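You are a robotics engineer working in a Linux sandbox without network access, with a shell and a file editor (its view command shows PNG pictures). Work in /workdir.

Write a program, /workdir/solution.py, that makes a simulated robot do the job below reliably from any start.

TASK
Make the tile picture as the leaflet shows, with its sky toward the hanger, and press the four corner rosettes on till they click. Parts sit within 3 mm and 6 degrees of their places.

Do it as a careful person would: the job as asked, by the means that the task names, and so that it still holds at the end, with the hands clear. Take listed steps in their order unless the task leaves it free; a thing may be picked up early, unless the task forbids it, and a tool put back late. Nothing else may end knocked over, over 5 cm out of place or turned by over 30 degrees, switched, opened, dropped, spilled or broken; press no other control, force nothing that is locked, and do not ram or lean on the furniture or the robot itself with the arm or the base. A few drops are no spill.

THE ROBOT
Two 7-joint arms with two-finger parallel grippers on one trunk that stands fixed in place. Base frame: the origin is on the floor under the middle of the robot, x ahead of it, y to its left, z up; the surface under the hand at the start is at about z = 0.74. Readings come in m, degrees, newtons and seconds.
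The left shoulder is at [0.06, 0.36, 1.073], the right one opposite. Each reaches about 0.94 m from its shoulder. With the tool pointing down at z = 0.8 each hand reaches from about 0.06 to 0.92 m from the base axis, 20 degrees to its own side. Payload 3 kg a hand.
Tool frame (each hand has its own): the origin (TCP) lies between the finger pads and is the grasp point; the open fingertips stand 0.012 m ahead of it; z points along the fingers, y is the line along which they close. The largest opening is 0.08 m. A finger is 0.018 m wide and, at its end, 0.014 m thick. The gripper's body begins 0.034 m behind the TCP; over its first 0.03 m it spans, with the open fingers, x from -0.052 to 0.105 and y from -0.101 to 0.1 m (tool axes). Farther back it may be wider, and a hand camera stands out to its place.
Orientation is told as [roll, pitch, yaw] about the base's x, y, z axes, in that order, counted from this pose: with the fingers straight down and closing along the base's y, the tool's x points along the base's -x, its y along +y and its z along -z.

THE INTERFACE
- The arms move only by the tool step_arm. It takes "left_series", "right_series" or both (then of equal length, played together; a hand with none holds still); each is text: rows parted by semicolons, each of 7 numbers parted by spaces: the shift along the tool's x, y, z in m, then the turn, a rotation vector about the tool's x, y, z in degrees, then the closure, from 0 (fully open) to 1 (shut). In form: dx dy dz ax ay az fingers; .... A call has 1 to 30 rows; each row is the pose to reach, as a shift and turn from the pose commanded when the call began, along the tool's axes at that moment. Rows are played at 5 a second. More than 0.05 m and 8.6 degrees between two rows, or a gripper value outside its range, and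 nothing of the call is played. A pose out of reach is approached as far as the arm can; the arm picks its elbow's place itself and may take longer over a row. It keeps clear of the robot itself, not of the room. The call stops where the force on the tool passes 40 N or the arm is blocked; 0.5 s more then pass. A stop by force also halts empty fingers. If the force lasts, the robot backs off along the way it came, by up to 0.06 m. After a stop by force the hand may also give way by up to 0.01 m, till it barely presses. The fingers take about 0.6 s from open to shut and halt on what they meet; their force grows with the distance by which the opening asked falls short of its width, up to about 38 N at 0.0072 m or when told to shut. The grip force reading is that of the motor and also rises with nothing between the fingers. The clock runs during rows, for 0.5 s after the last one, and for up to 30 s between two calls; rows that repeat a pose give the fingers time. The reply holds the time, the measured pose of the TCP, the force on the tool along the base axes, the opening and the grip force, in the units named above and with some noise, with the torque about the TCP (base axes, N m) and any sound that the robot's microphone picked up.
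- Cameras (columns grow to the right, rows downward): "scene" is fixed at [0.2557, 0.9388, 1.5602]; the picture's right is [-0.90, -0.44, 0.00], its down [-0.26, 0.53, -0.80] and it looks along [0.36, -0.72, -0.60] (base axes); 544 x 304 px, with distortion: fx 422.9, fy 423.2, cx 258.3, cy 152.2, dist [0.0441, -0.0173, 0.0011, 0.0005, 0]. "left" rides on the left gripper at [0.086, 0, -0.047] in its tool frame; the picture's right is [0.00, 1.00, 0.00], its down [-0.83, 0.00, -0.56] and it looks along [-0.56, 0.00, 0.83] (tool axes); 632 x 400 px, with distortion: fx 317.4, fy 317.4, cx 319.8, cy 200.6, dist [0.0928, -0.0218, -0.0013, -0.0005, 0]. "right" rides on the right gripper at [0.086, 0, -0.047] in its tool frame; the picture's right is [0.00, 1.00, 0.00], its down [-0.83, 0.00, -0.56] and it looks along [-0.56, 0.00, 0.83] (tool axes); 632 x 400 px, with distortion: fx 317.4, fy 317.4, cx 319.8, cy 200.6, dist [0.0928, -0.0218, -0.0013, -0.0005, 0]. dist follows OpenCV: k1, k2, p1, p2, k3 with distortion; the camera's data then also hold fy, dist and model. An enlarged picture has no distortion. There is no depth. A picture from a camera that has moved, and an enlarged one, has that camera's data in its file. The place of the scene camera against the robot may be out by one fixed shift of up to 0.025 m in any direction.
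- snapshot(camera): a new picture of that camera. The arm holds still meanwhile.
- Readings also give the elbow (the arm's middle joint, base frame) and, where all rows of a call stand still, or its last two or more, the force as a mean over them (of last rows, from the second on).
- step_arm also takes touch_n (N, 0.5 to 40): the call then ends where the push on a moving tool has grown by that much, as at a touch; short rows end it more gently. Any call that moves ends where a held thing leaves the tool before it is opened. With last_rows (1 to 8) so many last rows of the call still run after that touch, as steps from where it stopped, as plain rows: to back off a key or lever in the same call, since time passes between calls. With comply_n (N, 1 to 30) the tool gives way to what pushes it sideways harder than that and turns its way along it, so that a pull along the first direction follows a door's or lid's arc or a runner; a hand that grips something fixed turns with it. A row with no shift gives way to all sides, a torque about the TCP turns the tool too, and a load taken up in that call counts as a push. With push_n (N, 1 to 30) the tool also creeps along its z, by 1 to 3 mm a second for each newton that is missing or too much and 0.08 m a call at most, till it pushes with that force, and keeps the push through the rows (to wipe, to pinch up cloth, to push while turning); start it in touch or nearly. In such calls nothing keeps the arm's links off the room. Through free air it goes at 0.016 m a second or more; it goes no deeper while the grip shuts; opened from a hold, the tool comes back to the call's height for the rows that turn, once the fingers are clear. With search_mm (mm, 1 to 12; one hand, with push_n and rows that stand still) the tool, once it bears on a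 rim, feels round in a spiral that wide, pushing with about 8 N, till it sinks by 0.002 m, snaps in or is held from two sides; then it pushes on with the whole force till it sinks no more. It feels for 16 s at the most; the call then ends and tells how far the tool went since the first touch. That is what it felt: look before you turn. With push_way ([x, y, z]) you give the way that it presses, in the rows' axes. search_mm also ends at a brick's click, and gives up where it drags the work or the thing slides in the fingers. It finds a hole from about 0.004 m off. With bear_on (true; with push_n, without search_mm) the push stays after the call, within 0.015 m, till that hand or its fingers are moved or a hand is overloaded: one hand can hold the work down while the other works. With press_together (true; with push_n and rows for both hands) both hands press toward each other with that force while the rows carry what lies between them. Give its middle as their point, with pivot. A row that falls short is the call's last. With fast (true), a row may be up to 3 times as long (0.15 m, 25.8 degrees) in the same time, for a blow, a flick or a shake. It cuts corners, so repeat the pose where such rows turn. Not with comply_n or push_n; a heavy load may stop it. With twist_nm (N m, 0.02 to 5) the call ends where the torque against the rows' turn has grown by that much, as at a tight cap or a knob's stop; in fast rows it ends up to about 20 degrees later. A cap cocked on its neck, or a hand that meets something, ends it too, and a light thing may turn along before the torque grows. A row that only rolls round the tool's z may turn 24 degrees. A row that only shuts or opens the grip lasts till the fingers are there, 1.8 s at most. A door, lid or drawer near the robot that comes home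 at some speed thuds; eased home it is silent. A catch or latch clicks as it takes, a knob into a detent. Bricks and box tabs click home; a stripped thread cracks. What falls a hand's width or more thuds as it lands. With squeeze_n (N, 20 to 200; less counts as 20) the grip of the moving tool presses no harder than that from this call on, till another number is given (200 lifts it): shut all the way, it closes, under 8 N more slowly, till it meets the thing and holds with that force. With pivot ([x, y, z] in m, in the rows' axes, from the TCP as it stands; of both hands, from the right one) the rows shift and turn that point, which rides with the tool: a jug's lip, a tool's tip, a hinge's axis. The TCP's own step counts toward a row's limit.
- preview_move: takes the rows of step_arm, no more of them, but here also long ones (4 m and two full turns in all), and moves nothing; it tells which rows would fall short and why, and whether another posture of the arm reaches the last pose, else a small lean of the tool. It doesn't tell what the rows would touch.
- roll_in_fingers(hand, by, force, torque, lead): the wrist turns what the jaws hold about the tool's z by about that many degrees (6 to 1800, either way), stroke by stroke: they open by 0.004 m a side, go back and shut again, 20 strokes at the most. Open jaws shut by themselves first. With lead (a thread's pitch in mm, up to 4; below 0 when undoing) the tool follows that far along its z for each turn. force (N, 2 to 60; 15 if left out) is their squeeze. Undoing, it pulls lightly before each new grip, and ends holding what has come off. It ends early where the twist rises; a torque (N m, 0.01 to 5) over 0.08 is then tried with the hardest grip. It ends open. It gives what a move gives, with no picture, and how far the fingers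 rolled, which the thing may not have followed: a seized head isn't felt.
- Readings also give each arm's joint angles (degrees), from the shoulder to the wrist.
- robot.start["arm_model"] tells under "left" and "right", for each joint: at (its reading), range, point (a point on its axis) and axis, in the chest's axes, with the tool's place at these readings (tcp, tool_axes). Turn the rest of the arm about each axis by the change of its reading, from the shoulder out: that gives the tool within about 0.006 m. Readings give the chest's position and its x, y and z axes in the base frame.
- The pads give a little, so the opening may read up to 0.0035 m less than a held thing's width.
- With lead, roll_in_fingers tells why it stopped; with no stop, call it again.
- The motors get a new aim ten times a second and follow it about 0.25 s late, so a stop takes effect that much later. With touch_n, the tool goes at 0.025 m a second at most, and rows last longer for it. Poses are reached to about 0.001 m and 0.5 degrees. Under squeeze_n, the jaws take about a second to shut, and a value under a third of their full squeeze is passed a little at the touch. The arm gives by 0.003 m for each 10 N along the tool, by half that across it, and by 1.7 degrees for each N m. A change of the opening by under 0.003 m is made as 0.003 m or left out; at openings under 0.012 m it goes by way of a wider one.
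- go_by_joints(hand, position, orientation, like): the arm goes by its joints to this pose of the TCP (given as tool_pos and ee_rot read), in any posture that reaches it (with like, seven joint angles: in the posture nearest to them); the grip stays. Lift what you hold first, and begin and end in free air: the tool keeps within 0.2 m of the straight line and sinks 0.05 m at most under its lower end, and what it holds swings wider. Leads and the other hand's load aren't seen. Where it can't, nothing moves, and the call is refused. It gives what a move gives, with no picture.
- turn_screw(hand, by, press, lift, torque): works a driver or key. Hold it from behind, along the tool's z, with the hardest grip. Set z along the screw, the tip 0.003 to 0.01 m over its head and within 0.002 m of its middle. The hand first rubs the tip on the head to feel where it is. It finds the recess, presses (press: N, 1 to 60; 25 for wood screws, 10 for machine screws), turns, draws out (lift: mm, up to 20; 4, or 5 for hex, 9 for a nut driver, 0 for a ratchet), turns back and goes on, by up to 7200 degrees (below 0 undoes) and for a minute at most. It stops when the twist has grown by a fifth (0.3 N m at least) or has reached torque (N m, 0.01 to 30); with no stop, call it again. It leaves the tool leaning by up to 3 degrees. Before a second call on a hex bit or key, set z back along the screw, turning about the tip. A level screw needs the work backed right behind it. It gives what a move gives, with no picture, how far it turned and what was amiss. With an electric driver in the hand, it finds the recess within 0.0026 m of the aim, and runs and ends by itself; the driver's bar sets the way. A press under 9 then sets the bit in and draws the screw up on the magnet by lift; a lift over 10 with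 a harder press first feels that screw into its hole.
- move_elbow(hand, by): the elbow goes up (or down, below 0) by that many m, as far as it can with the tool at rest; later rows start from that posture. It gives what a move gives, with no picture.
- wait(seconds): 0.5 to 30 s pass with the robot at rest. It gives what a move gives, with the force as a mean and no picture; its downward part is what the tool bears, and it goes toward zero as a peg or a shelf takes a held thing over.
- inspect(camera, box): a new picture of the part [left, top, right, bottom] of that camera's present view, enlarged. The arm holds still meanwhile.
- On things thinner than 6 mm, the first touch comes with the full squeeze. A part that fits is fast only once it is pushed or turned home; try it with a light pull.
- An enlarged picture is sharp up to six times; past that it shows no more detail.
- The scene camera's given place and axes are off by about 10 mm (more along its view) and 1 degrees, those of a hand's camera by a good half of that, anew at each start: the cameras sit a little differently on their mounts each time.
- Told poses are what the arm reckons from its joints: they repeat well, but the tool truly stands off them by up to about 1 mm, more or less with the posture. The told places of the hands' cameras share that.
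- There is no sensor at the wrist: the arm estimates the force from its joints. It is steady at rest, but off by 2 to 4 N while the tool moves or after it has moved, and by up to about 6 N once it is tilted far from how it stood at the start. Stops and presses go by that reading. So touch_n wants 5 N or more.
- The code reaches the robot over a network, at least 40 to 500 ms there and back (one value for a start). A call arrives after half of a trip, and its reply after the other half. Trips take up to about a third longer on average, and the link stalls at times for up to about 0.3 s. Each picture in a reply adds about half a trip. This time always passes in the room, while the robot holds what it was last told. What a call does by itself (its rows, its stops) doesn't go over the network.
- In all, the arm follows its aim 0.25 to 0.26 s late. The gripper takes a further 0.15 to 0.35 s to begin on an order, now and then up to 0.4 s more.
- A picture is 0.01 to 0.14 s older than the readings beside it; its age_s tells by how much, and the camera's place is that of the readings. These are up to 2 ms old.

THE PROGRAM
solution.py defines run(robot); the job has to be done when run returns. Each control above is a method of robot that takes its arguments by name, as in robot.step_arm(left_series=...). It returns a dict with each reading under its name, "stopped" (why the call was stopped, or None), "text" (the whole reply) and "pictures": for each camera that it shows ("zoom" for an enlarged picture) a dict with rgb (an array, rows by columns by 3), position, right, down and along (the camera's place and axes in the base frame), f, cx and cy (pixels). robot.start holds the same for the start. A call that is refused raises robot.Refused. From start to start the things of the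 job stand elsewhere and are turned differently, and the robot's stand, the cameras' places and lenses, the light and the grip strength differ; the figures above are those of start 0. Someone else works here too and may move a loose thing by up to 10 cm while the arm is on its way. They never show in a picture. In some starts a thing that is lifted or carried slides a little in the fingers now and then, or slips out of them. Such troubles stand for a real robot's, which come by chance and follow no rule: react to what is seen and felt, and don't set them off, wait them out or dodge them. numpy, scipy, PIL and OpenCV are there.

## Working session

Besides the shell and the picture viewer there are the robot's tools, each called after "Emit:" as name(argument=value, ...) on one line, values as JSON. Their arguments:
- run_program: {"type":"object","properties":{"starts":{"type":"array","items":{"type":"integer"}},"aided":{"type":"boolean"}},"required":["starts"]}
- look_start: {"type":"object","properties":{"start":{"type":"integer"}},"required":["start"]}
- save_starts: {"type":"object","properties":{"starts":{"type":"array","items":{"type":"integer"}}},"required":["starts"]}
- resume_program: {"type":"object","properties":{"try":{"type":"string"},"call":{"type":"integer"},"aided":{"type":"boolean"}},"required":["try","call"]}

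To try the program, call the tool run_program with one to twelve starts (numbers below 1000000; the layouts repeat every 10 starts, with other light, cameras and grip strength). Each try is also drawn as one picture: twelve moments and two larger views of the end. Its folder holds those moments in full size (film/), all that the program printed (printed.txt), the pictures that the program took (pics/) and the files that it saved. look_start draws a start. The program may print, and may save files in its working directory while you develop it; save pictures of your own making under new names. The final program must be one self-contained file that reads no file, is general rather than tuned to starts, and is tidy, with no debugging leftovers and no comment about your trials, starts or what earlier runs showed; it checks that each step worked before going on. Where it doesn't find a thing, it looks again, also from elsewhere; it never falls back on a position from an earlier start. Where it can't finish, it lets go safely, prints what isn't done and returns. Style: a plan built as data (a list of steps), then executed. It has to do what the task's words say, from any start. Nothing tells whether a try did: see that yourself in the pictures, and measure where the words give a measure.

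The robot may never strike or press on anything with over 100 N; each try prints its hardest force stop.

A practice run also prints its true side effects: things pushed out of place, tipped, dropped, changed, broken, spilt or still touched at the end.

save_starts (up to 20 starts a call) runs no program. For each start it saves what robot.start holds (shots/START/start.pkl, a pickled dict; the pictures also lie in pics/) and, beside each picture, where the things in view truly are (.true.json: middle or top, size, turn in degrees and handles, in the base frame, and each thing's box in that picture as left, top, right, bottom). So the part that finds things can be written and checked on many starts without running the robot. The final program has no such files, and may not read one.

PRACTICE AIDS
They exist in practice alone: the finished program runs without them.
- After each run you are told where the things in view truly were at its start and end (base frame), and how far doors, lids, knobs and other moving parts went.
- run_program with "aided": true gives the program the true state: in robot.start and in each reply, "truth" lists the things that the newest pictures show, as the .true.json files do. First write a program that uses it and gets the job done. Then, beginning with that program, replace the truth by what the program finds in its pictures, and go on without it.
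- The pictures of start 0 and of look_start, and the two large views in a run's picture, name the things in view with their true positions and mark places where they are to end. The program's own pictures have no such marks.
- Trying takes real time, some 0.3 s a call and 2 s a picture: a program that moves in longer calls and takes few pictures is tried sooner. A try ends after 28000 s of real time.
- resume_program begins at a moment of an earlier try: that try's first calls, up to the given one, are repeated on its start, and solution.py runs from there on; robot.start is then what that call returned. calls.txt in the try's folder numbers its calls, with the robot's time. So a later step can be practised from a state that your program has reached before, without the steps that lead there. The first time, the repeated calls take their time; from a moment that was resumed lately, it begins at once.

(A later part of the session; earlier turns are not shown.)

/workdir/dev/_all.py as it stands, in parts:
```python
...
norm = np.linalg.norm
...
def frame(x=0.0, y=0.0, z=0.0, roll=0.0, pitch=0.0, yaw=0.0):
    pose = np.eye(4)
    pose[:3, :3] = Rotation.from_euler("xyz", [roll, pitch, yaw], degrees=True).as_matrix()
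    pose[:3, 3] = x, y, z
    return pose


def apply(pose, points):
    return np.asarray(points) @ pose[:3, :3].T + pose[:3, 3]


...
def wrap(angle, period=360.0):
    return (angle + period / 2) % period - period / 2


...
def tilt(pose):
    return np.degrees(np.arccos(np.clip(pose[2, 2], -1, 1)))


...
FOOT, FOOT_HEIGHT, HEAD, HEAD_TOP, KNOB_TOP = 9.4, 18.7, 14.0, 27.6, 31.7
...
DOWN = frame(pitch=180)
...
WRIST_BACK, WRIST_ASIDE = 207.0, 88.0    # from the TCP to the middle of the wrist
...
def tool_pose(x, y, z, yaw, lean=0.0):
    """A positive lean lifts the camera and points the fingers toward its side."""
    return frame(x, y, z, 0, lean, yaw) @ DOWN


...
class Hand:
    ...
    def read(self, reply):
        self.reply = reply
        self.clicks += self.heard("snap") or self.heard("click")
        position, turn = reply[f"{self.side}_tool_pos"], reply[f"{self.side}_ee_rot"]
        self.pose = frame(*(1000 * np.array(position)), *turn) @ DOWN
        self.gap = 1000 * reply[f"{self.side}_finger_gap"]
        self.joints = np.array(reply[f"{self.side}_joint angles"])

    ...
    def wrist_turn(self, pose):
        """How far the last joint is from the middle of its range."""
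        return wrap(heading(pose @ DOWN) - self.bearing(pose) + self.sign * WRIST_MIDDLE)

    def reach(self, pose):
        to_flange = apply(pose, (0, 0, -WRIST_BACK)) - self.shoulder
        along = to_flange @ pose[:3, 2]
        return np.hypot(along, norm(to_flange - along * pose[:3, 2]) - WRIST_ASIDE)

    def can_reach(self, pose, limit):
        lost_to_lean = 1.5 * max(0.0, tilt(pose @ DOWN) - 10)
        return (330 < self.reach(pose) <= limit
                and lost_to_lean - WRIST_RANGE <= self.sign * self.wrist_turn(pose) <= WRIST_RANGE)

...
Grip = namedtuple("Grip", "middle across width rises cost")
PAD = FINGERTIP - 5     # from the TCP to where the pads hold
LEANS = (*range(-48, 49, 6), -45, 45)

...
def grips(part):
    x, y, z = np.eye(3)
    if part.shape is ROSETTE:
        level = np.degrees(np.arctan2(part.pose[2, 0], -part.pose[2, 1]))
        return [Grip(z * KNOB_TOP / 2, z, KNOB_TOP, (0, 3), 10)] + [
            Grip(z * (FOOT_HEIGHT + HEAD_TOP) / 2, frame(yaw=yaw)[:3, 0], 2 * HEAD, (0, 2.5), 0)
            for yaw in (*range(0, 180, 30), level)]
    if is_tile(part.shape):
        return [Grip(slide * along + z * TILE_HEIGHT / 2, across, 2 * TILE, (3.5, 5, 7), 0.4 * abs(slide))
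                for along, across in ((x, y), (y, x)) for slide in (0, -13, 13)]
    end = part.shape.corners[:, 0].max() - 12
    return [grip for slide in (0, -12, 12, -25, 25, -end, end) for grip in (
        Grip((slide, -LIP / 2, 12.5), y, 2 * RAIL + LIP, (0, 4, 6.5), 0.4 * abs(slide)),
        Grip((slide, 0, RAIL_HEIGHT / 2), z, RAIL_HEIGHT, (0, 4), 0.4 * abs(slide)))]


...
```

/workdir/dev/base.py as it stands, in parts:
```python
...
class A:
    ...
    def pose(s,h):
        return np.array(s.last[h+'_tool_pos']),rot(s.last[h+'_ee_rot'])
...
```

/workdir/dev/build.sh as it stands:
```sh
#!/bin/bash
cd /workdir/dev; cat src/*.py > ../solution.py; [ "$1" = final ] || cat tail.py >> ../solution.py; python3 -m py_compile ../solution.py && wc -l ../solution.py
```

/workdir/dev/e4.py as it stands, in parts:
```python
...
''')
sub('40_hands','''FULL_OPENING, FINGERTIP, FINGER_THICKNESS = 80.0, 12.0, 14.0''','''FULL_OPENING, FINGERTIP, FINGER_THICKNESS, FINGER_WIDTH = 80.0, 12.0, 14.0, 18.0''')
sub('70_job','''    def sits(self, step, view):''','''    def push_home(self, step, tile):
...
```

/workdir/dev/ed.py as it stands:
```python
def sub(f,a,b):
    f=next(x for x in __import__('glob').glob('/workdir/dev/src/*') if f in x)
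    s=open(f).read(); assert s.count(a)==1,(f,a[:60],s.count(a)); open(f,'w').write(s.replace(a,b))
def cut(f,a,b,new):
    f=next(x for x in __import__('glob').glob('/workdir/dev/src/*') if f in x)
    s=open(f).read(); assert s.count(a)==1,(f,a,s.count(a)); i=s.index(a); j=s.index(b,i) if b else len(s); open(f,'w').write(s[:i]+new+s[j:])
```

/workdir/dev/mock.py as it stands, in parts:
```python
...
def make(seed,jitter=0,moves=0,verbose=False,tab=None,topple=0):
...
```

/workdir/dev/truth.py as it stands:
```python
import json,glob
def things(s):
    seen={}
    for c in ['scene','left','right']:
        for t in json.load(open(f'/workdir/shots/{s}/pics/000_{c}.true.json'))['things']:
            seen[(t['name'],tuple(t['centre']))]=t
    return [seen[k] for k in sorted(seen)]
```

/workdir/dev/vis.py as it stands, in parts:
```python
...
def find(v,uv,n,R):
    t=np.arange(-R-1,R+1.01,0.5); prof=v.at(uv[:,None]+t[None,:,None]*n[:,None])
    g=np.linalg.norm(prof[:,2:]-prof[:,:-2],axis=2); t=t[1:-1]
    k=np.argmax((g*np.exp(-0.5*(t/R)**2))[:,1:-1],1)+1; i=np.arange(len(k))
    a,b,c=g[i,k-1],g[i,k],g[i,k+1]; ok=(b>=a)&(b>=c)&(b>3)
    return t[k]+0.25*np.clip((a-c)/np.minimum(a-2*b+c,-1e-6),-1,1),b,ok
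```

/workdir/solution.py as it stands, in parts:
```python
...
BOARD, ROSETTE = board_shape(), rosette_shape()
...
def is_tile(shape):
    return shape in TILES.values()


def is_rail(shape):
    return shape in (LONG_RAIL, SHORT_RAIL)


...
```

```bash
cd /workdir/dev; cat > t1.py <<'EOF'
from mock import *
d=pickle.load(open('../runs/017_start0/prev.pkl','rb')); j=make(0); h=j.hands[1]
def wt(h,p):
    to=apply(p,(0,0,-WRIST_BACK))-h.shoulder; r=h.reach(p); el=np.arctan2(to[2],norm(to[:2]))-np.arccos(min(1,(r*r+393**2-327**2)/(2*r*393)))
    f=np.r_[to[:2]/norm(to[:2])*np.cos(el),np.sin(el)]@p[:3,:3]
    return wrap(np.degrees(np.arctan2(-f[1],-f[0]))*-1+h.sign*45)
R=[(round(h.wrist_turn(p)),round(wt(h,p)),int(l),round(h.reach(p)),'OK' if 'every' in tx else tx[tx.find('('):][:70]) for p,l,_,_,_,n,tx in d]
for r in sorted(R):
    if abs(r[0])>85 and r[0]<0 or r[4]!='OK' or abs(r[1])>145: print(r)
print(wt(h,tool_pose(600,300,760,40)),h.wrist_turn(tool_pose(600,300,760,40)))
EOF
python3 t1.py
```

```text
(-148, -55, 48, 644, 'OK')
(-144, -128, -48, 646, '(row 1: joint 2, 7 at its end (1 is at the shoulder); short by 0.009 m')
(-143, 27, 42, 371, 'OK')
(-143, 29, 48, 497, 'OK')
(-142, -130, -33, 601, 'OK')
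(-139, -132, -33, 628, '(row 1: joint 2, 7 at its end (1 is at the shoulder); short by 0.034 m')
(-139, 18, 48, 481, 'OK')
(-139, 22, 48, 575, 'OK')
(-138, -108, 42, 558, 'OK')
(-138, 32, 42, 367, 'OK')
(-137, 28, 42, 394, 'OK')
(-135, -135, -48, 623, '(row 27: joint 2, 7 at its end (1 is at the shoulder); short by 0.001 ')
(-135, -128, 48, 551, '(row 14: joint 7 at its end (1 is at the shoulder); short by 0.001 m a')
(-134, 77, 48, 525, 'OK')
(-134, 159, 48, 545, 'OK')
(-133, -136, -48, 673, 'OK')
(-132, -137, -48, 690, '(row 14: joint 2, 7 at its end (1 is at the shoulder); short by 0.003 ')
(-131, -138, -33, 557, 'OK')
(-130, -140, -33, 684, '(row 27: joint 2, 7 at its end (1 is at the shoulder); short by 0.001 ')
(-129, -140, -33, 648, '(row 27: joint 2, 7 at its end (1 is at the shoulder); short by 0.002 ')
(-129, 80, 48, 581, 'OK')
(-126, -143, -48, 693, 'OK')
(-125, 64, 48, 417, 'OK')
(-121, 68, 48, 401, 'OK')
(-121, 106, 42, 476, 'OK')
(-119, 76, 42, 463, 'OK')
(-118, 102, 42, 528, 'OK')
(-116, 93, 42, 428, 'OK')
(-115, -151, -48, 695, 'OK')
(-115, 110, 42, 541, 'OK')
(-115, 127, 42, 472, 'OK')
(-113, -153, -48, 698, 'OK')
(-112, -152, -33, 669, 'OK')
(-111, 79, 48, 409, 'OK')
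(-108, 90, 48, 387, 'OK')
(-105, 86, 48, 500, 'OK')
(-105, 143, 48, 679, 'OK')
(-104, -156, -33, 587, 'OK')
(-104, 127, 42, 593, '(row 27: joint 7 at its end (1 is at the shoulder); short by 0.002 m a')
(-102, 133, 42, 531, 'OK')
(-100, 108, 48, 579, 'OK')
(-99, -163, -33, 670, 'OK')
(-99, -162, -33, 633, 'OK')
(-98, -163, -33, 682, 'OK')
(-98, 84, 48, 482, 'OK')
(-93, 83, 42, 331, 'OK')
(-93, 110, 42, 549, 'OK')
(-93, 110, 48, 591, 'OK')
(-93, 113, 48, 561, 'OK')
(-92, 121, 48, 600, 'OK')
(-90, 72, 48, 405, 'OK')
(-90, 79, 48, 447, 'OK')
(-90, 101, 42, 441, 'OK')
(-90, 107, 48, 531, 'OK')
(-89, -171, -48, 688, 'OK')
(-89, 130, 42, 608, 'OK')
(-86, -171, -33, 644, 'OK')
(-82, -175, -33, 684, 'OK')
(-82, -170, -33, 593, 'OK')
(-81, -173, -33, 600, 'OK')
(-77, -172, -33, 604, 'OK')
(-76, -170, -48, 593, 'OK')
(-76, -166, -48, 551, 'OK')
(-76, -166, -48, 554, 'OK')
(-71, -171, -33, 446, 'OK')
(-70, 180, -48, 642, 'OK')
(-63, -172, -33, 442, 'OK')
(-63, 169, -33, 656, 'OK')
(-63, 174, -48, 649, 'OK')
(-54, -175, -48, 490, 'OK')
(-54, -163, -48, 464, 'OK')
(-54, 172, -33, 619, 'OK')
(-53, 171, -48, 645, 'OK')
(-51, 170, -48, 675, 'OK')
(-49, 172, -33, 494, 'OK')
(-37, 171, -33, 468, 'OK')
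(-34, 178, -33, 455, 'OK')
(-32, 152, -33, 617, 'OK')
(-30, 152, -48, 661, 'OK')
(-29, 154, -33, 541, 'OK')
(-25, 174, -48, 563, 'OK')
(-24, 168, -48, 513, 'OK')
(-22, 174, -33, 362, 'OK')
(-22, 177, -48, 538, 'OK')
(-20, -175, -48, 485, 'OK')
(-20, -163, -48, 410, 'OK')
(-19, 152, -48, 622, 'OK')
(-18, 150, -33, 544, 'OK')
(-18, 169, -33, 468, 'OK')
(-17, 175, -33, 434, 'OK')
(-6, 157, -48, 540, 'OK')
(-4, 177, -48, 518, 'OK')
(-3, 155, -33, 361, 'OK')
(-3, 178, -33, 397, 'OK')
(-1, -179, -33, 382, 'OK')
(0, 154, -48, 578, 'OK')
(0, 163, -48, 533, 'OK')
(0, 177, -48, 517, 'OK')
(8, 146, -33, 370, 'OK')
(10, 173, -48, 477, 'OK')
(21, -167, -48, 478, 'OK')
(23, 172, -33, 428, 'OK')
(28, -180, -48, 549, 'OK')
(28, 177, -33, 426, 'OK')
(32, 175, -33, 439, 'OK')
(41, -164, -48, 483, 'OK')
-1.3506724680469802 91.35067246804698
```

```bash
cd /workdir/dev; cat > e5.py <<'EOF'
from ed import *
sub('40_hands','''        lost_to_lean = 1.5 * max(0.0, tilt(pose @ DOWN) - 10)
''','''        lost_to_lean = 1.5 * max(0.0, np.degrees(np.arcsin(-pose[2, 0])) - 10)
''')
sub('60_plan','LEANS = (*range(-48, 49, 6), -45, 45)','LEANS = (*range(-48, -24, 3), *range(-24, 24, 6), *range(24, 49, 3))')
sub('60_plan','''            Grip(z * (FOOT_HEIGHT + HEAD_TOP) / 2, frame(yaw=yaw)[:3, 0], 2 * HEAD, (0, 2.5), 0)
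            for yaw in (*range(0, 180, 30), level)]''','''            Grip(z * (FOOT_HEIGHT + HEAD_TOP) / 2, frame(yaw=yaw)[:3, 0], 2 * HEAD, (0, 2.5), cost)
            for yaw, cost in [(level, 0), *zip(range(0, 180, 15), itertools.cycle((0, 6)))]]''')
EOF
python3 e5.py; export OMP_NUM_THREADS=1 OPENBLAS_NUM_THREADS=1; (timeout 560 python3 mock.py "range(10,40)" "dict(jitter=1,moves=2)" q > m1.txt 2>&1 &); sleep 2; timeout 560 python3 mock.py "[4,8,*range(10,30)]" "dict(jitter=1,topple=0.4)" q > m2.txt 2>&1; cut -c1-150 m1.txt | grep -v OK; wc -l m1.txt; cut -c1-150 m2.txt
```

```text
30 m1.txt
4 OK 19s board 20mm 35 
8 OK 21s board 20mm 33 
10 OK 20s board 30mm 29 
11 OK 30s board 42mm 36 
12 OK 16s board 82mm 23 
13 OK 25s board 24mm 36 
14 OK 27s board 10mm 38 
15 OK 17s board 64mm 24 
16 OK 23s board 118mm 37 
17 OK 27s board 118mm 35 
18 OK 15s board 20mm 26 
19 OK 31s board 40mm 41 
20 OK 22s board 30mm 36 
21 OK 27s board 40mm 39 
22 OK 21s board 92mm 24 
23 OK 29s board 30mm 34 
24 OK 38s board 10mm 39 
25 OK 18s board 64mm 27 
26 OK 39s board 118mm 32 
27 OK 24s board 118mm 30 
28 OK 18s board 20mm 24 
29 OK 22s board 41mm 30 
```

```bash
cd /workdir/dev; cat > stress.py <<'EOF'

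_S['p']=lambda sh: 0.15 if is_tile(sh) else 0.33 if is_rail(sh) else 0.3 if sh is ROSETTE else 0
_S['most']=5
EOF
./build.sh; cat stress.py >> ../solution.py
```

```text
2234 ../solution.py
```

Emit:
run_program(starts=[30,31,32,33,34,35,36,37,38,39])

```text
start 30: the program ran to its end; ended at 1652 s after 631 calls; force stops 0; side effects: none; picture: runs/020_start30/film.png
truly, at the start (base frame, m): backing board middle [0.718, -0.069, 0.751], turned 85.0 degrees; sun tile middle [0.865, 0.121, 0.745], turned -25.0 degrees; palm tile middle [0.702, 0.337, 0.745], turned -150.0 degrees; cloud tile middle [0.848, 0.269, 0.745], turned 88.0 degrees; boat tile middle [0.76, 0.082, 0.745], turned 179.0 degrees; trunk tile middle [0.799, 0.398, 0.745], turned 105.0 degrees; hut tile middle [0.699, 0.196, 0.745], turned -26.0 degrees; long frame rail middle [0.695, -0.288, 0.749], turned 93.0 degrees; long frame rail middle [0.602, -0.39, 0.749], turned -47.0 degrees; short frame rail middle [0.762, -0.315, 0.749], turned 81.0 degrees; short frame rail middle [0.846, -0.319, 0.749], turned -49.0 degrees; corner rosette middle [0.766, 0.249, 0.756], turned -117.0 degrees; corner rosette middle [0.582, -0.012, 0.756], turned -156.0 degrees; corner rosette middle [0.599, 0.275, 0.756], turned 87.0 degrees; corner rosette middle [0.857, -0.106, 0.756], turned -123.0 degrees
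truly, at the end (base frame, m): backing board middle [0.684, -0.079, 0.751], turned 99.0 degrees; sun tile middle [0.679, -0.129, 0.756], turned 99.0 degrees; palm tile middle [0.671, -0.082, 0.756], turned 99.0 degrees; cloud tile middle [0.663, -0.035, 0.756], turned 99.0 degrees; boat tile middle [0.726, -0.122, 0.756], turned 99.0 degrees; trunk tile middle [0.719, -0.074, 0.756], turned 99.0 degrees; hut tile middle [0.711, -0.027, 0.756], turned 99.0 degrees; long frame rail middle [0.638, -0.086, 0.762], turned 99.0 degrees; long frame rail middle [0.751, -0.068, 0.762], turned -81.0 degrees; short frame rail middle [0.708, -0.158, 0.762], turned -171.0 degrees; short frame rail middle [0.681, 0.004, 0.762], turned 9.0 degrees; corner rosette middle [0.624, -0.005, 0.769], turned 99.0 degrees; corner rosette middle [0.651, -0.169, 0.769], turned 9.0 degrees; corner rosette middle [0.74, 0.015, 0.769], turned 99.0 degrees; corner rosette middle [0.767, -0.149, 0.769], turned 9.0 degrees
Setback: the palm tile left the fingers.
Setback: the boat tile left the fingers.
Setback: the rosette left the fingers.
Setback: the rosette is set down, and has to be looked at.
Setback: the fingers did not get hold of the rosette.
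Setback: the fingers did not get hold of the rosette.
Setback: the rosette is set down, and has to be looked at.
Setback: the rosette left the fingers.
Setback: the rosette is set down, and has to be looked at.
Setback: the rosette left the fingers.
Setback: the rosette is set down, and has to be looked at.
The picture is made and its rosettes are pressed on.
real 2966 s, cpu 448 s left: []

start 31: the program ran to its end; ended at 1274 s after 490 calls; force stops 0; side effects: none; picture: runs/020_start31/film.png
truly, at the start (base frame, m): backing board middle [0.753, -0.077, 0.751], turned -22.0 degrees; sun tile middle [0.869, 0.105, 0.745], turned -141.0 degrees; palm tile middle [0.579, 0.097, 0.745], turned -73.0 degrees; cloud tile middle [0.693, 0.149, 0.745], turned 134.0 degrees; boat tile middle [0.718, 0.253, 0.745], turned 157.0 degrees; trunk tile middle [0.782, 0.075, 0.745], turned -4.0 degrees; hut tile middle [0.558, -0.019, 0.745], turned 156.0 degrees; long frame rail middle [0.585, -0.154, 0.749], turned 102.0 degrees; long frame rail middle [0.644, -0.39, 0.749], turned -70.0 degrees; short frame rail middle [0.9, -0.446, 0.749], turned -168.0 degrees; short frame rail middle [0.744, -0.281, 0.749], turned -3.0 degrees; corner rosette middle [0.597, 0.346, 0.756], turned 90.0 degrees; corner rosette middle [0.728, 0.433, 0.756], turned -22.0 degrees; corner rosette middle [0.903, 0.257, 0.756], turned -33.0 degrees; corner rosette middle [0.582, 0.224, 0.756], turned 172.0 degrees
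truly, at the end (base frame, m): backing board middle [0.703, -0.09, 0.751], turned -61.0 degrees; sun tile middle [0.691, -0.041, 0.756], turned -61.0 degrees; palm tile middle [0.714, -0.083, 0.756], turned -61.0 degrees; cloud tile middle [0.737, -0.125, 0.756], turned -62.0 degrees; boat tile middle [0.649, -0.064, 0.756], turned -61.0 degrees; trunk tile middle [0.672, -0.106, 0.756], turned -61.0 degrees; hut tile middle [0.695, -0.148, 0.756], turned -62.0 degrees; long frame rail middle [0.643, -0.123, 0.762], turned 119.0 degrees; long frame rail middle [0.743, -0.068, 0.762], turned -62.0 degrees; short frame rail middle [0.732, -0.167, 0.762], turned -151.0 degrees; short frame rail middle [0.654, -0.023, 0.762], turned 29.0 degrees; corner rosette middle [0.682, -0.197, 0.769], turned 29.0 degrees; corner rosette middle [0.601, -0.051, 0.769], turned -151.0 degrees; corner rosette middle [0.785, -0.14, 0.769], turned 29.0 degrees; corner rosette middle [0.704, 0.006, 0.769], turned -61.0 degrees
Setback: the board is not where it was.
Setback: the sun tile left the fingers.
Setback: the palm tile left the fingers.
Setback: the long rail left the fingers.
Setback: the long rail left the fingers.
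Setback: the long rail left the fingers.
The picture is made and its rosettes are pressed on.
real 2312 s, cpu 306 s left: []

start 32: the program ran to its end; ended at 2554 s after 758 calls; force stops 0; side effects: none; picture: runs/020_start32/film.png
truly, at the start (base frame, m): backing board middle [0.812, -0.152, 0.751], turned -90.0 degrees; sun tile middle [0.667, -0.432, 0.745], turned 132.0 degrees; palm tile middle [0.844, 0.161, 0.745], turned -98.0 degrees; cloud tile middle [0.696, 0.237, 0.745], turned 91.0 degrees; boat tile middle [0.626, 0.02, 0.745], turned -162.0 degrees; trunk tile middle [0.683, -0.06, 0.745], turned -168.0 degrees; hut tile middle [0.835, 0.043, 0.745], turned -88.0 degrees; long frame rail middle [0.59, -0.289, 0.749], turned 120.0 degrees; long frame rail middle [0.764, -0.495, 0.749], turned -98.0 degrees; short frame rail middle [0.581, -0.453, 0.749], turned 103.0 degrees; short frame rail middle [0.715, -0.626, 0.749], turned 154.0 degrees; corner rosette middle [0.76, 0.009, 0.756], turned -1.0 degrees; corner rosette middle [0.741, 0.165, 0.756], turned 159.0 degrees; corner rosette middle [0.631, 0.102, 0.756], turned 173.0 degrees; corner rosette middle [0.629, 0.208, 0.756], turned 133.0 degrees
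truly, at the end (base frame, m): backing board middle [0.758, -0.203, 0.751], turned -79.0 degrees; sun tile middle [0.761, -0.152, 0.756], turned -79.0 degrees; palm tile middle [0.771, -0.199, 0.756], turned -79.0 degrees; cloud tile middle [0.78, -0.247, 0.756], turned -79.0 degrees; boat tile middle [0.714, -0.162, 0.756], turned -79.0 degrees; trunk tile middle [0.723, -0.209, 0.756], turned -79.0 degrees; hut tile middle [0.733, -0.256, 0.756], turned -79.0 degrees; long frame rail middle [0.69, -0.216, 0.762], turned 101.0 degrees; long frame rail middle [0.803, -0.193, 0.762], turned -79.0 degrees; short frame rail middle [0.731, -0.125, 0.762], turned 11.0 degrees; short frame rail middle [0.763, -0.286, 0.762], turned -168.0 degrees; corner rosette middle [0.76, 0.009, 0.756], turned -1.0 degrees; corner rosette middle [0.741, 0.165, 0.756], turned 159.0 degrees; corner rosette middle [0.765, -0.093, 0.753], turned 177.0 degrees; corner rosette middle [0.629, 0.208, 0.756], turned 133.0 degrees
Setback: the palm tile is not where it was.
Setback: the long rail left the fingers.
Setback: the rosette left the fingers.
Setback: the rosette left the fingers.
Setback: the rosette left the fingers.
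Setback: the rosette is set down, and has to be looked at.
Setback: the rosette is set down, and has to be looked at.
Setback: the rosette left the fingers.
Setback: there is no way to take the rosette.
Setback: there is no way to take the rosette.
Setback: there is no way to take the rosette.
Setback: there is no way to take the rosette.
Setback: there is no way to take the rosette.
Setback: there is no way to take the rosette.
Setback: there is no way to take the rosette.
Setback: there is no way to take the rosette.
Not done: top left rosette, top right rosette, bottom left rosette, bottom right rosette.
real 4335 s, cpu 924 s left: ['top left rosette', 'top right rosette', 'bottom left rosette', 'bottom right rosette']

start 33: the program ran to its end; ended at 1333 s after 497 calls; force stops 0; side effects: none; picture: runs/020_start33/film.png
truly, at the start (base frame, m): backing board middle [0.776, -0.189, 0.751], turned -91.0 degrees; sun tile middle [0.824, 0.135, 0.745], turned 117.0 degrees; palm tile middle [0.872, 0.238, 0.745], turned -126.0 degrees; cloud tile middle [0.67, 0.332, 0.745], turned -158.0 degrees; boat tile middle [0.657, 0.073, 0.745], turned -163.0 degrees; trunk tile middle [0.753, 0.233, 0.745], turned 165.0 degrees; hut tile middle [0.677, -0.022, 0.745], turned -71.0 degrees; long frame rail middle [0.618, -0.469, 0.749], turned -60.0 degrees; long frame rail middle [0.598, -0.179, 0.749], turned -71.0 degrees; short frame rail middle [0.624, -0.297, 0.749], turned 23.0 degrees; short frame rail middle [0.799, -0.411, 0.749], turned -138.0 degrees; corner rosette middle [0.738, 0.099, 0.756], turned 175.0 degrees; corner rosette middle [0.669, 0.195, 0.756], turned -59.0 degrees; corner rosette middle [0.653, 0.255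, 0.756], turned -67.0 degrees; corner rosette middle [0.589, -0.053, 0.756], turned 9.0 degrees
truly, at the end (base frame, m): backing board middle [0.745, -0.183, 0.751], turned -78.0 degrees; palm tile middle [0.758, -0.179, 0.756], turned -78.0 degrees; cloud tile middle [0.768, -0.226, 0.756], turned -79.0 degrees; trunk tile middle [0.711, -0.189, 0.756], turned -78.0 degrees; hut tile middle [0.72, -0.236, 0.756], turned -79.0 degrees; long frame rail middle [0.677, -0.196, 0.762], turned 102.0 degrees; long frame rail middle [0.79, -0.173, 0.762], turned -79.0 degrees; short frame rail middle [0.75, -0.265, 0.762], turned -168.0 degrees; corner rosette middle [0.809, -0.254, 0.769], turned 12.0 degrees; corner rosette middle [0.693, -0.278, 0.769], turned 102.0 degrees
Setback: the cloud tile left the fingers.
Setback: the long rail left the fingers.
Setback: the long rail left the fingers.
Setback: the short rail left the fingers.
Setback: the rosette left the fingers.
Setback: the rosette left the fingers.
The picture is made and its rosettes are pressed on.
real 2563 s, cpu 397 s left: []

start 34: the program ran to its end; ended at 2807 s after 905 calls; force stops 3, the hardest at 44 N; side effects: none; picture: runs/020_start34/film.png
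truly, at the start (base frame, m): backing board middle [0.728, -0.172, 0.751], turned 92.0 degrees; sun tile middle [0.835, 0.139, 0.745], turned -41.0 degrees; palm tile middle [0.747, 0.037, 0.745], turned -32.0 degrees; cloud tile middle [0.784, 0.271, 0.745], turned 46.0 degrees; boat tile middle [0.613, 0.003, 0.745], turned 48.0 degrees; trunk tile middle [0.61, 0.111, 0.745], turned 2.0 degrees; hut tile middle [0.722, 0.371, 0.745], turned -152.0 degrees; long frame rail middle [0.688, -0.373, 0.749], turned -32.0 degrees; long frame rail middle [0.577, -0.187, 0.749], turned -69.0 degrees; short frame rail middle [0.854, -0.396, 0.749], turned 168.0 degrees; short frame rail middle [0.783, -0.507, 0.749], turned -158.0 degrees; corner rosette middle [0.913, 0.142, 0.756], turned 66.0 degrees; corner rosette middle [0.89, -0.103, 0.756], turned -127.0 degrees; corner rosette middle [0.653, 0.26, 0.756], turned -39.0 degrees; corner rosette middle [0.626, 0.184, 0.756], turned -9.0 degrees
truly, at the end (base frame, m): backing board middle [0.713, -0.173, 0.751], turned 93.0 degrees; sun tile middle [0.703, -0.223, 0.756], turned 93.0 degrees; palm tile middle [0.7, -0.175, 0.756], turned 93.0 degrees; cloud tile middle [0.698, -0.127, 0.756], turned 93.0 degrees; boat tile middle [0.751, -0.22, 0.756], turned 93.0 degrees; trunk tile middle [0.749, -0.172, 0.756], turned 93.0 degrees; hut tile middle [0.746, -0.124, 0.756], turned 93.0 degrees; long frame rail middle [0.667, -0.176, 0.762], turned 93.0 degrees; long frame rail middle [0.781, -0.17, 0.762], turned -87.0 degrees; short frame rail middle [0.72, -0.092, 0.762], turned 4.0 degrees; short frame rail middle [0.729, -0.255, 0.762], turned -177.0 degrees; corner rosette middle [0.779, -0.086, 0.769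], turned 4.0 degrees; corner rosette middle [0.788, -0.252, 0.769], turned -86.0 degrees; corner rosette middle [0.661, -0.093, 0.769], turned -177.0 degrees; corner rosette middle [0.671, -0.259, 0.769], turned -176.0 degrees
Setback: the sun tile left the fingers.
Setback: the long rail left the fingers.
Setback: the long rail left the fingers.
Setback: the fingers did not get hold of the long rail.
Setback: the fingers did not get hold of the long rail.
Setback: the fingers did not get hold of the long rail.
Setback: the fingers did not get hold of the long rail.
Setback: there is no way to take the long rail.
solution.py:2165: UserWarning: Gimbal lock detected. Setting third angle to zero since it is not possible to uniquely determine all angles.
  if post: L('<',n,post(r,*a,**k),'%.1fs'%(_tm.process_time()-t0))
Setback: the long rail left the fingers.
Setback: the long rail left the fingers.
Setback: the right rail has to be taken anew.
Setback: the short rail left the fingers.
The picture is made and its rosettes are pressed on.
real 4796 s, cpu 1080 s left: []

start 35: the program ran to its end; ended at 2837 s after 921 calls; force stops 1, the hardest at 40 N; side effects: none; picture: runs/020_start35/film.png
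truly, at the start (base frame, m): backing board middle [0.698, -0.056, 0.751], turned 172.0 degrees; sun tile middle [0.932, 0.336, 0.745], turned -4.0 degrees; palm tile middle [0.711, 0.385, 0.745], turned -92.0 degrees; cloud tile middle [0.764, 0.208, 0.745], turned 96.0 degrees; boat tile middle [0.794, 0.352, 0.745], turned 126.0 degrees; trunk tile middle [0.651, 0.474, 0.745], turned 63.0 degrees; hut tile middle [0.854, 0.453, 0.745], turned -65.0 degrees; long frame rail middle [0.615, -0.354, 0.749], turned 79.0 degrees; long frame rail middle [0.544, 0.042, 0.749], turned -83.0 degrees; short frame rail middle [0.833, -0.343, 0.749], turned 75.0 degrees; short frame rail middle [0.546, -0.253, 0.749], turned -94.0 degrees; corner rosette middle [0.623, 0.097, 0.756], turned 35.0 degrees; corner rosette middle [0.788, 0.099, 0.756], turned 8.0 degrees; corner rosette middle [0.592, 0.323, 0.756], turned 20.0 degrees; corner rosette middle [0.851, 0.045, 0.756], turned 114.0 degrees
truly, at the end (base frame, m): backing board middle [0.672, -0.12, 0.751], turned 171.0 degrees; sun tile middle [0.719, -0.141, 0.756], turned 171.0 degrees; palm tile middle [0.671, -0.134, 0.756], turned 171.0 degrees; cloud tile middle [0.623, -0.126, 0.756], turned 171.0 degrees; boat tile middle [0.726, -0.093, 0.756], turned 171.0 degrees; trunk tile middle [0.678, -0.086, 0.756], turned 171.0 degrees; hut tile middle [0.631, -0.079, 0.756], turned 171.0 degrees; long frame rail middle [0.665, -0.166, 0.762], turned 171.0 degrees; short frame rail middle [0.801, -0.354, 0.749], turned 89.0 degrees; short frame rail middle [0.546, -0.253, 0.749], turned -94.0 degrees; corner rosette middle [0.623, 0.097, 0.756], turned 35.0 degrees; corner rosette middle [0.788, 0.099,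 0.756], turned 8.0 degrees; corner rosette middle [0.592, 0.323, 0.756], turned 20.0 degrees; corner rosette middle [0.851, 0.045, 0.756], turned 114.0 degrees
Setback: the sun tile left the fingers.
Setback: the cloud tile left the fingers.
Setback: the trunk tile left the fingers.
Setback: the long rail left the fingers.
Setback: the long rail left the fingers.
Setback: the long rail left the fingers.
Setback: the long rail left the fingers.
Setback: the bottom rail has to be taken anew.
Setback: the bottom rail has to be taken anew.
Setback: the long rail left the fingers.
Setback: there is no way to take the long rail.
Setback: there is no way to take the long rail.
Setback: there is no way to take the long rail.
Setback: there is no way to take the long rail.
Setback: there is no way to take the long rail.
Setback: there is no way to take the long rail.
Setback: there is no way to take the long rail.
Setback: there is no way to take the long rail.
Setback: there is no way to take the long rail.
Setback: the fingers did not get hold of the long rail.
solution.py:2165: UserWarning: Gimbal lock detected. Setting third angle to zero since it is not possible to uniquely determine all angles.
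  if post: L('<',n,post(r,*a,**k),'%.1fs'%(_tm.process_time()-t0))
Setback: the long rail is set down, and has to be looked at.
Not done: bottom rail, left rail, right rail, top left rosette, top right rosette, bottom left rosette, bottom right rosette.
real 4806 s, cpu 1157 s left: ['bottom rail', 'left rail', 'right rail', 'top left rosette', 'top right rosette', 'bottom left rosette', 'bottom right rosette']

start 36: the program ran to its end; ended at 3933 s after 1076 calls; force stops 0; side effects: none; picture: runs/020_start36/film.png
truly, at the start (base frame, m): backing board middle [0.807, -0.113, 0.751], turned -137.0 degrees; sun tile middle [0.685, 0.337, 0.745], turned 28.0 degrees; palm tile middle [0.767, 0.294, 0.745], turned -69.0 degrees; cloud tile middle [0.852, 0.065, 0.745], turned 165.0 degrees; boat tile middle [0.767, 0.389, 0.745], turned 46.0 degrees; trunk tile middle [0.623, 0.05, 0.745], turned -137.0 degrees; hut tile middle [0.575, 0.151, 0.745], turned 40.0 degrees; long frame rail middle [0.618, -0.148, 0.749], turned 61.0 degrees; long frame rail middle [0.767, -0.447, 0.749], turned 120.0 degrees; short frame rail middle [0.792, -0.304, 0.749], turned -178.0 degrees; short frame rail middle [0.589, -0.296, 0.749], turned -158.0 degrees; corner rosette middle [0.657, 0.165, 0.756], turned 160.0 degrees; corner rosette middle [0.794, 0.219, 0.756], turned 88.0 degrees; corner rosette middle [0.896, 0.385, 0.756], turned -146.0 degrees; corner rosette middle [0.804, 0.161, 0.756], turned -12.0 degrees
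truly, at the end (base frame, m): backing board middle [0.677, -0.088, 0.751], turned -156.0 degrees; sun tile middle [0.727, -0.08, 0.756], turned -156.0 degrees; palm tile middle [0.683, -0.1, 0.756], turned -156.0 degrees; cloud tile middle [0.64, -0.12, 0.756], turned -156.0 degrees; boat tile middle [0.707, -0.036, 0.756], turned -156.0 degrees; trunk tile middle [0.663, -0.056, 0.756], turned -156.0 degrees; hut tile middle [0.62, -0.076, 0.756], turned -156.0 degrees; long frame rail middle [0.649, -0.025, 0.762], turned 25.0 degrees; long frame rail middle [0.697, -0.13, 0.762], turned -156.0 degrees; short frame rail middle [0.747, -0.044, 0.762], turned -65.0 degrees; short frame rail middle [0.598, -0.111, 0.762], turned 114.0 degrees; corner rosette middle [0.773, -0.097, 0.769], turned 115.0 degrees; corner rosette middle [0.621, -0.165, 0.769], turned 24.0 degrees; corner rosette middle [0.573, -0.058, 0.769], turned -156.0 degrees; corner rosette middle [0.724, 0.011, 0.769], turned 114.0 degrees
Setback: the long rail left the fingers.
Setback: the trunk tile left the fingers.
Setback: the short rail left the fingers.
Setback: the short rail left the fingers.
Setback: the fingers did not get hold of the short rail.
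Setback: the fingers did not get hold of the short rail.
Setback: the fingers did not get hold of the short rail.
Setback: the fingers did not get hold of the short rail.
Setback: the fingers did not get hold of the short rail.
solution.py:2165: UserWarning: Gimbal lock detected. Setting third angle to zero since it is not possible to uniquely determine all angles.
  if post: L('<',n,post(r,*a,**k),'%.1fs'%(_tm.process_time()-t0))
Setback: the short rail is set down, and has to be looked at.
Setback: the short rail left the fingers.
Setback: the fingers did not get hold of the short rail.
Setback: the fingers did not get hold of the short rail.
Setback: the fingers did not get hold of the short rail.
Setback: the short rail is set down, and has to be looked at.
The picture is made and its rosettes are pressed on.
real 6623 s, cpu 1736 s left: []

start 37: the program ran to its end; ended at 1653 s after 726 calls; force stops 0; side effects: none; picture: runs/020_start37/film.png
truly, at the start (base frame, m): backing board middle [0.798, -0.11, 0.751], turned 41.0 degrees; sun tile middle [0.614, -0.04, 0.745], turned -9.0 degrees; palm tile middle [0.651, 0.272, 0.745], turned 21.0 degrees; cloud tile middle [0.571, 0.273, 0.745], turned 165.0 degrees; boat tile middle [0.654, 0.106, 0.745], turned -81.0 degrees; trunk tile middle [0.724, 0.445, 0.745], turned -119.0 degrees; hut tile middle [0.803, 0.29, 0.745], turned -24.0 degrees; long frame rail middle [0.611, -0.211, 0.749], turned 75.0 degrees; long frame rail middle [0.634, -0.372, 0.749], turned 47.0 degrees; short frame rail middle [0.835, -0.282, 0.749], turned 168.0 degrees; short frame rail middle [0.863, -0.422, 0.749], turned -154.0 degrees; corner rosette middle [0.681, 0.352, 0.756], turned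 -64.0 degrees; corner rosette middle [0.782, 0.1, 0.756], turned 32.0 degrees; corner rosette middle [0.8, 0.205, 0.756], turned 151.0 degrees; corner rosette middle [0.903, 0.21, 0.756], turned -136.0 degrees
truly, at the end (base frame, m): backing board middle [0.687, -0.154, 0.751], turned 40.0 degrees; cloud tile middle [0.715, -0.113, 0.756], turned 39.0 degrees; boat tile middle [0.671, -0.212, 0.756], turned 40.0 degrees; trunk tile middle [0.708, -0.181, 0.756], turned 40.0 degrees; hut tile middle [0.745, -0.151, 0.756], turned 39.0 degrees; long frame rail middle [0.73, -0.207, 0.762], turned -140.0 degrees; long frame rail middle [0.657, -0.119, 0.762], turned 40.0 degrees; short frame rail middle [0.63, -0.215, 0.762], turned 130.0 degrees; short frame rail middle [0.756, -0.11, 0.762], turned -51.0 degrees; corner rosette middle [0.72, -0.064, 0.769], turned 130.0 degrees; corner rosette middle [0.668, -0.261, 0.769], turned -141.0 degrees; corner rosette middle [0.796, -0.155, 0.769], turned 130.0 degrees
Setback: the long rail is set down, and has to be looked at.
Setback: the palm tile left the fingers.
Setback: the cloud tile left the fingers.
Setback: the cloud tile is not where it was.
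Setback: the cloud tile left the fingers.
Setback: the boat tile left the fingers.
Setback: the trunk tile is not where it was.
Setback: the trunk tile left the fingers.
Setback: the trunk tile left the fingers.
Setback: the bottom rail has to be taken anew.
Setback: the top left rosette has to be taken anew.
The picture is made and its rosettes are pressed on.
real 2827 s, cpu 326 s left: []

start 38: the program ran to its end; ended at 1597 s after 489 calls; force stops 0; side effects: none; picture: runs/020_start38/film.png
truly, at the start (base frame, m): backing board middle [0.705, 0.056, 0.751], turned 55.0 degrees; sun tile middle [0.546, 0.239, 0.745], turned -94.0 degrees; palm tile middle [0.893, 0.337, 0.745], turned -117.0 degrees; cloud tile middle [0.735, 0.239, 0.745], turned 14.0 degrees; boat tile middle [0.667, 0.397, 0.745], turned -106.0 degrees; trunk tile middle [0.619, 0.495, 0.745], turned -136.0 degrees; hut tile middle [0.616, 0.313, 0.745], turned -91.0 degrees; long frame rail middle [0.612, -0.297, 0.749], turned 92.0 degrees; long frame rail middle [0.792, -0.22, 0.749], turned 153.0 degrees; short frame rail middle [0.782, -0.329, 0.749], turned 69.0 degrees; short frame rail middle [0.756, -0.115, 0.749], turned 28.0 degrees; corner rosette middle [0.928, 0.425, 0.756], turned -118.0 degrees; corner rosette middle [0.747, 0.321, 0.756], turned -173.0 degrees; corner rosette middle [0.864, 0.013, 0.756], turned -4.0 degrees; corner rosette middle [0.832, 0.441, 0.756], turned 23.0 degrees
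truly, at the end (base frame, m): backing board middle [0.687, 0.053, 0.751], turned 69.0 degrees; sun tile middle [0.656, 0.013, 0.756], turned 69.0 degrees; palm tile middle [0.674, 0.057, 0.756], turned 69.0 degrees; cloud tile middle [0.691, 0.103, 0.756], turned 69.0 degrees; boat tile middle [0.701, -0.005, 0.756], turned 69.0 degrees; trunk tile middle [0.719, 0.04, 0.756], turned 69.0 degrees; hut tile middle [0.736, 0.085, 0.756], turned 69.0 degrees; long frame rail middle [0.603, -0.083, 0.759], turned 80.0 degrees; long frame rail middle [0.644, 0.07, 0.762], turned 69.0 degrees; short frame rail middle [0.782, -0.329, 0.749], turned 69.0 degrees; short frame rail middle [0.756, -0.115, 0.749], turned 28.0 degrees; corner rosette middle [0.864, 0.013, 0.756], turned -4.0 degrees
Setback: the trunk tile is not where it was.
Setback: the trunk tile left the fingers.
Setback: the long rail left the fingers.
Setback: there is no way to take the long rail.
Setback: there is no way to take the long rail.
Setback: there is no way to take the long rail.
Setback: there is no way to take the long rail.
Setback: there is no way to take the long rail.
Setback: there is no way to take the long rail.
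Setback: there is no way to take the long rail.
Setback: there is no way to take the long rail.
Setback: there is no way to take the long rail.
Setback: there is no way to take the long rail.
Setback: there is no way to take the long rail.
Setback: there is no way to take the long rail.
Setback: there is no way to take the long rail.
Setback: there is no way to take the long rail.
Not done: bottom rail, left rail, right rail, top left rosette, top right rosette, bottom left rosette, bottom right rosette.
real 3129 s, cpu 625 s left: ['bottom rail', 'left rail', 'right rail', 'top left rosette', 'top right rosette', 'bottom left rosette', 'bottom right rosette']

start 39: the program ran to its end; ended at 2612 s after 839 calls; force stops 0; side effects: none; picture: runs/020_start39/film.png
truly, at the start (base frame, m): backing board middle [0.746, -0.04, 0.751], turned -90.0 degrees; sun tile middle [0.714, 0.11, 0.745], turned -2.0 degrees; palm tile middle [0.759, 0.494, 0.745], turned 136.0 degrees; cloud tile middle [0.597, -0.106, 0.745], turned -58.0 degrees; boat tile middle [0.716, 0.215, 0.745], turned -1.0 degrees; trunk tile middle [0.579, 0.335, 0.745], turned 123.0 degrees; hut tile middle [0.592, 0.048, 0.745], turned 61.0 degrees; long frame rail middle [0.603, -0.25, 0.749], turned -120.0 degrees; long frame rail middle [0.741, -0.248, 0.749], turned 152.0 degrees; short frame rail middle [0.744, -0.169, 0.749], turned 173.0 degrees; short frame rail middle [0.602, -0.381, 0.749], turned -154.0 degrees; corner rosette middle [0.823, 0.161, 0.756], turned -94.0 degrees; corner rosette middle [0.861, 0.281, 0.756], turned 83.0 degrees; corner rosette middle [0.578, 0.205, 0.756], turned 13.0 degrees; corner rosette middle [0.651, 0.323, 0.756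], turned 104.0 degrees; leaflet middle [0.951, -0.139, 0.873], turned -90.0 degrees
truly, at the end (base frame, m): backing board middle [0.716, -0.059, 0.751], turned -73.0 degrees; sun tile middle [0.714, -0.008, 0.756], turned -73.0 degrees; palm tile middle [0.728, -0.054, 0.756], turned -73.0 degrees; cloud tile middle [0.742, -0.1, 0.756], turned -73.0 degrees; boat tile middle [0.668, -0.022, 0.756], turned -73.0 degrees; trunk tile middle [0.682, -0.068, 0.756], turned -73.0 degrees; hut tile middle [0.696, -0.114, 0.756], turned -73.0 degrees; long frame rail middle [0.76, -0.045, 0.762], turned -73.0 degrees; long frame rail middle [0.65, -0.078, 0.762], turned 106.0 degrees; short frame rail middle [0.728, -0.14, 0.762], turned -163.0 degrees; short frame rail middle [0.682, 0.017, 0.762], turned 16.0 degrees; corner rosette middle [0.625, 0.001, 0.769], turned 106.0 degrees; corner rosette middle [0.673, -0.158, 0.769], turned -73.0 degrees; corner rosette middle [0.786, -0.124, 0.769], turned -73.0 degrees; corner rosette middle [0.738, 0.035, 0.769], turned -162.0 degrees
Setback: the palm tile left the fingers.
Setback: the long rail left the fingers.
Setback: the long rail left the fingers.
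Setback: the short rail left the fingers.
Setback: the short rail left the fingers.
Setback: the short rail is set down, and has to be looked at.
Setback: the fingers did not get hold of the short rail.
Setback: the fingers did not get hold of the short rail.
solution.py:2165: UserWarning: Gimbal lock detected. Setting third angle to zero since it is not possible to uniquely determine all angles.
  if post: L('<',n,post(r,*a,**k),'%.1fs'%(_tm.process_time()-t0))
Setback: the short rail left the fingers.
Setback: the short rail left the fingers.
Setback: the short rail is set down, and has to be looked at.
The picture is made and its rosettes are pressed on.
real 4648 s, cpu 1071 s left: []
```

```bash
cd /workdir/dev; cat > dig.py <<'EOF'
import sys,re,glob
r,s=sys.argv[1].split('_'); L=open(glob.glob(f'/workdir/runs/{int(r):03d}_start{s}')[0]+'/log.txt').read().split('\n')
lo,hi=(int(sys.argv[2]),int(sys.argv[3])) if len(sys.argv)>3 else (0,9999); full=len(sys.argv)>4; n=0; on=False
for l in L:
    m=re.match(r'\s+#(\d+)',l)
    if m: n=int(m.group(1))
    if not lo<=n<=hi: continue
    l=l.replace('np.float64','').replace('.0,',',').replace('.0]',']').replace(', ',' ').replace("'",'')
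    if m:
        if full: print(re.sub(r' J \[.*?\]','',l)[:150].strip())
        continue
    if l.startswith(('DROP','!!')): on=True
    if l.startswith('< sits') and 'True' in l: on=False
    if (on or full) and l.startswith(('DROP','!!','< search','< fit_fallen','< take (','< goal','< measure','< push_home True','> push_home','< sits')) or full and l.startswith('< confirm'): print(n,re.sub(r' [\d.]+s$','',l)[:170])
EOF
python3 dig.py 20_38 | head -12; echo; python3 dig.py 20_32 | sed -n '/rosette/,$p' | head -48
```

```text
125 !! TROUBLE take the trunk tile is not where it was
143 < fit_fallen [(1.72 [603 406 745] 0)]
143 < search [([602.8 406.2 740.3 -0 -0 -138.6] tilt 0)]
153 DROP trunk tile row 12 of 14 [719.8 41.1 795.7 -179.6 0.2 68.7]
154 !! TROUBLE seat the trunk tile left the fingers
173 < fit_fallen [(1.69 [720 45 762] 13) (1.36 [721 45 760] 1)]
173 < search [([719.2 45.9 756.6 13.3 -0.1 69.2] tilt 13)]
211 DROP long rail row 10 of 17 [637.2 -5.3 800.7 -180 0 -106.5]
212 !! TROUBLE seat the long rail left the fingers
230 < fit_fallen []
240 < fit_fallen []
249 < fit_fallen []

300 DROP rosette row 12 of 18 [786.6 -112.8 815.6 179.6 0.1 -108.5]
301 !! TROUBLE seat the rosette left the fingers
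319 < fit_fallen [(1.63 [765 -80 753] 0) (1.55 [764 -80 754] 1)]
319 < search [([764.7 -79.9 739.5 0.1 -0 98.3] tilt 0)]
328 DROP rosette row 8 of 12 [787.4 -112 813.7 -179.7 0.3 -108.4]
329 !! TROUBLE seat the rosette left the fingers
347 < fit_fallen [(1.58 [826 -102 758] 161) (1.58 [826 -102 758] 161) (1.57 [826 -102 758] 161)]
347 < search [([823.8 -105.8 770.8 166.4 -13.1 108.8] tilt 161)]
356 DROP rosette row 12 of 14 [755.7 -52.8 782.6 179.9 -6.4 120]
357 !! TROUBLE set_down the rosette left the fingers
375 < fit_fallen [(1.58 [751 -47 758] 161) (1.58 [751 -47 758] 161) (1.52 [751 -47 758] 163) (1.52 [751 -47 758] 161)]
375 < search [([747.1 -44.3 771.1 166.5 -13.3 9.1] tilt 161)]
388 !! TROUBLE set_down the rosette is set down and has to be looked at
406 < fit_fallen [(1.57 [740 -54 758] 161)]
406 < search [([743.4 -56.8 770.8 166.6 13.1 -93.2] tilt 161)]
422 !! TROUBLE set_down the rosette is set down and has to be looked at
440 < fit_fallen [(1.65 [704 -55 753] 75) (1.59 [704 -55 753] 75)]
440 < search [([692.5 -48.1 749.4 74.9 -0 59.5] tilt 75)]
447 DROP rosette row 4 of 16 [706.6 -57 791.4 179.8 1.7 -30.4]
448 !! TROUBLE set_down the rosette left the fingers
476 < fit_fallen [(1.47 [767 -92 753] 75) (1.47 [767 -92 753] 75)]
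485 < fit_fallen []
495 < fit_fallen []
495 < search [([780.3 -92.9 749.4 -0.2 -75 -2.8] tilt 75)]
497 !! TROUBLE advance there is no way to take the rosette
516 < fit_fallen [(1.5 [767 -92 753] 75) (1.5 [767 -92 753] 75) (1.5 [767 -92 753] 75)]
516 < search [([780.3 -92.9 749.2 -75.1 0.1 87.1] tilt 75)]
518 !! TROUBLE advance there is no way to take the rosette
537 < fit_fallen [(1.51 [767 -92 753] 75) (1.5 [767 -92 753] 75) (1.5 [767 -92 753] 75)]
537 < search [([780.1 -92.9 749.1 -0.2 -75 -2.7] tilt 75)]
539 !! TROUBLE advance there is no way to take the rosette
558 < fit_fallen [(1.46 [767 -92 753] 75) (1.46 [767 -92 753] 75) (1.46 [767 -92 753] 75)]
568 < fit_fallen []
577 < fit_fallen []
587 < fit_fallen []
587 < search [([780.6 -92.8 749.2 -0.1 -75.2 -2.6] tilt 75)]
591 !! TROUBLE advance there is no way to take the rosette
609 < fit_fallen [(1.5 [767 -92 753] 75) (1.49 [767 -92 753] 75) (1.49 [767 -92 753] 75)]
619 < fit_fallen []
629 < fit_fallen []
629 < search [([780.4 -92.9 749.1 75.1 -0 -92.7] tilt 75)]
633 !! TROUBLE advance there is no way to take the rosette
651 < fit_fallen [(1.49 [767 -92 753] 75) (1.48 [767 -92 753] 75) (1.48 [767 -92 753] 75)]
660 < fit_fallen []
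670 < fit_fallen []
680 < fit_fallen []
680 < search [([780.2 -92.9 749 75 -0 -92.7] tilt 75)]
684 !! TROUBLE advance there is no way to take the rosette
```

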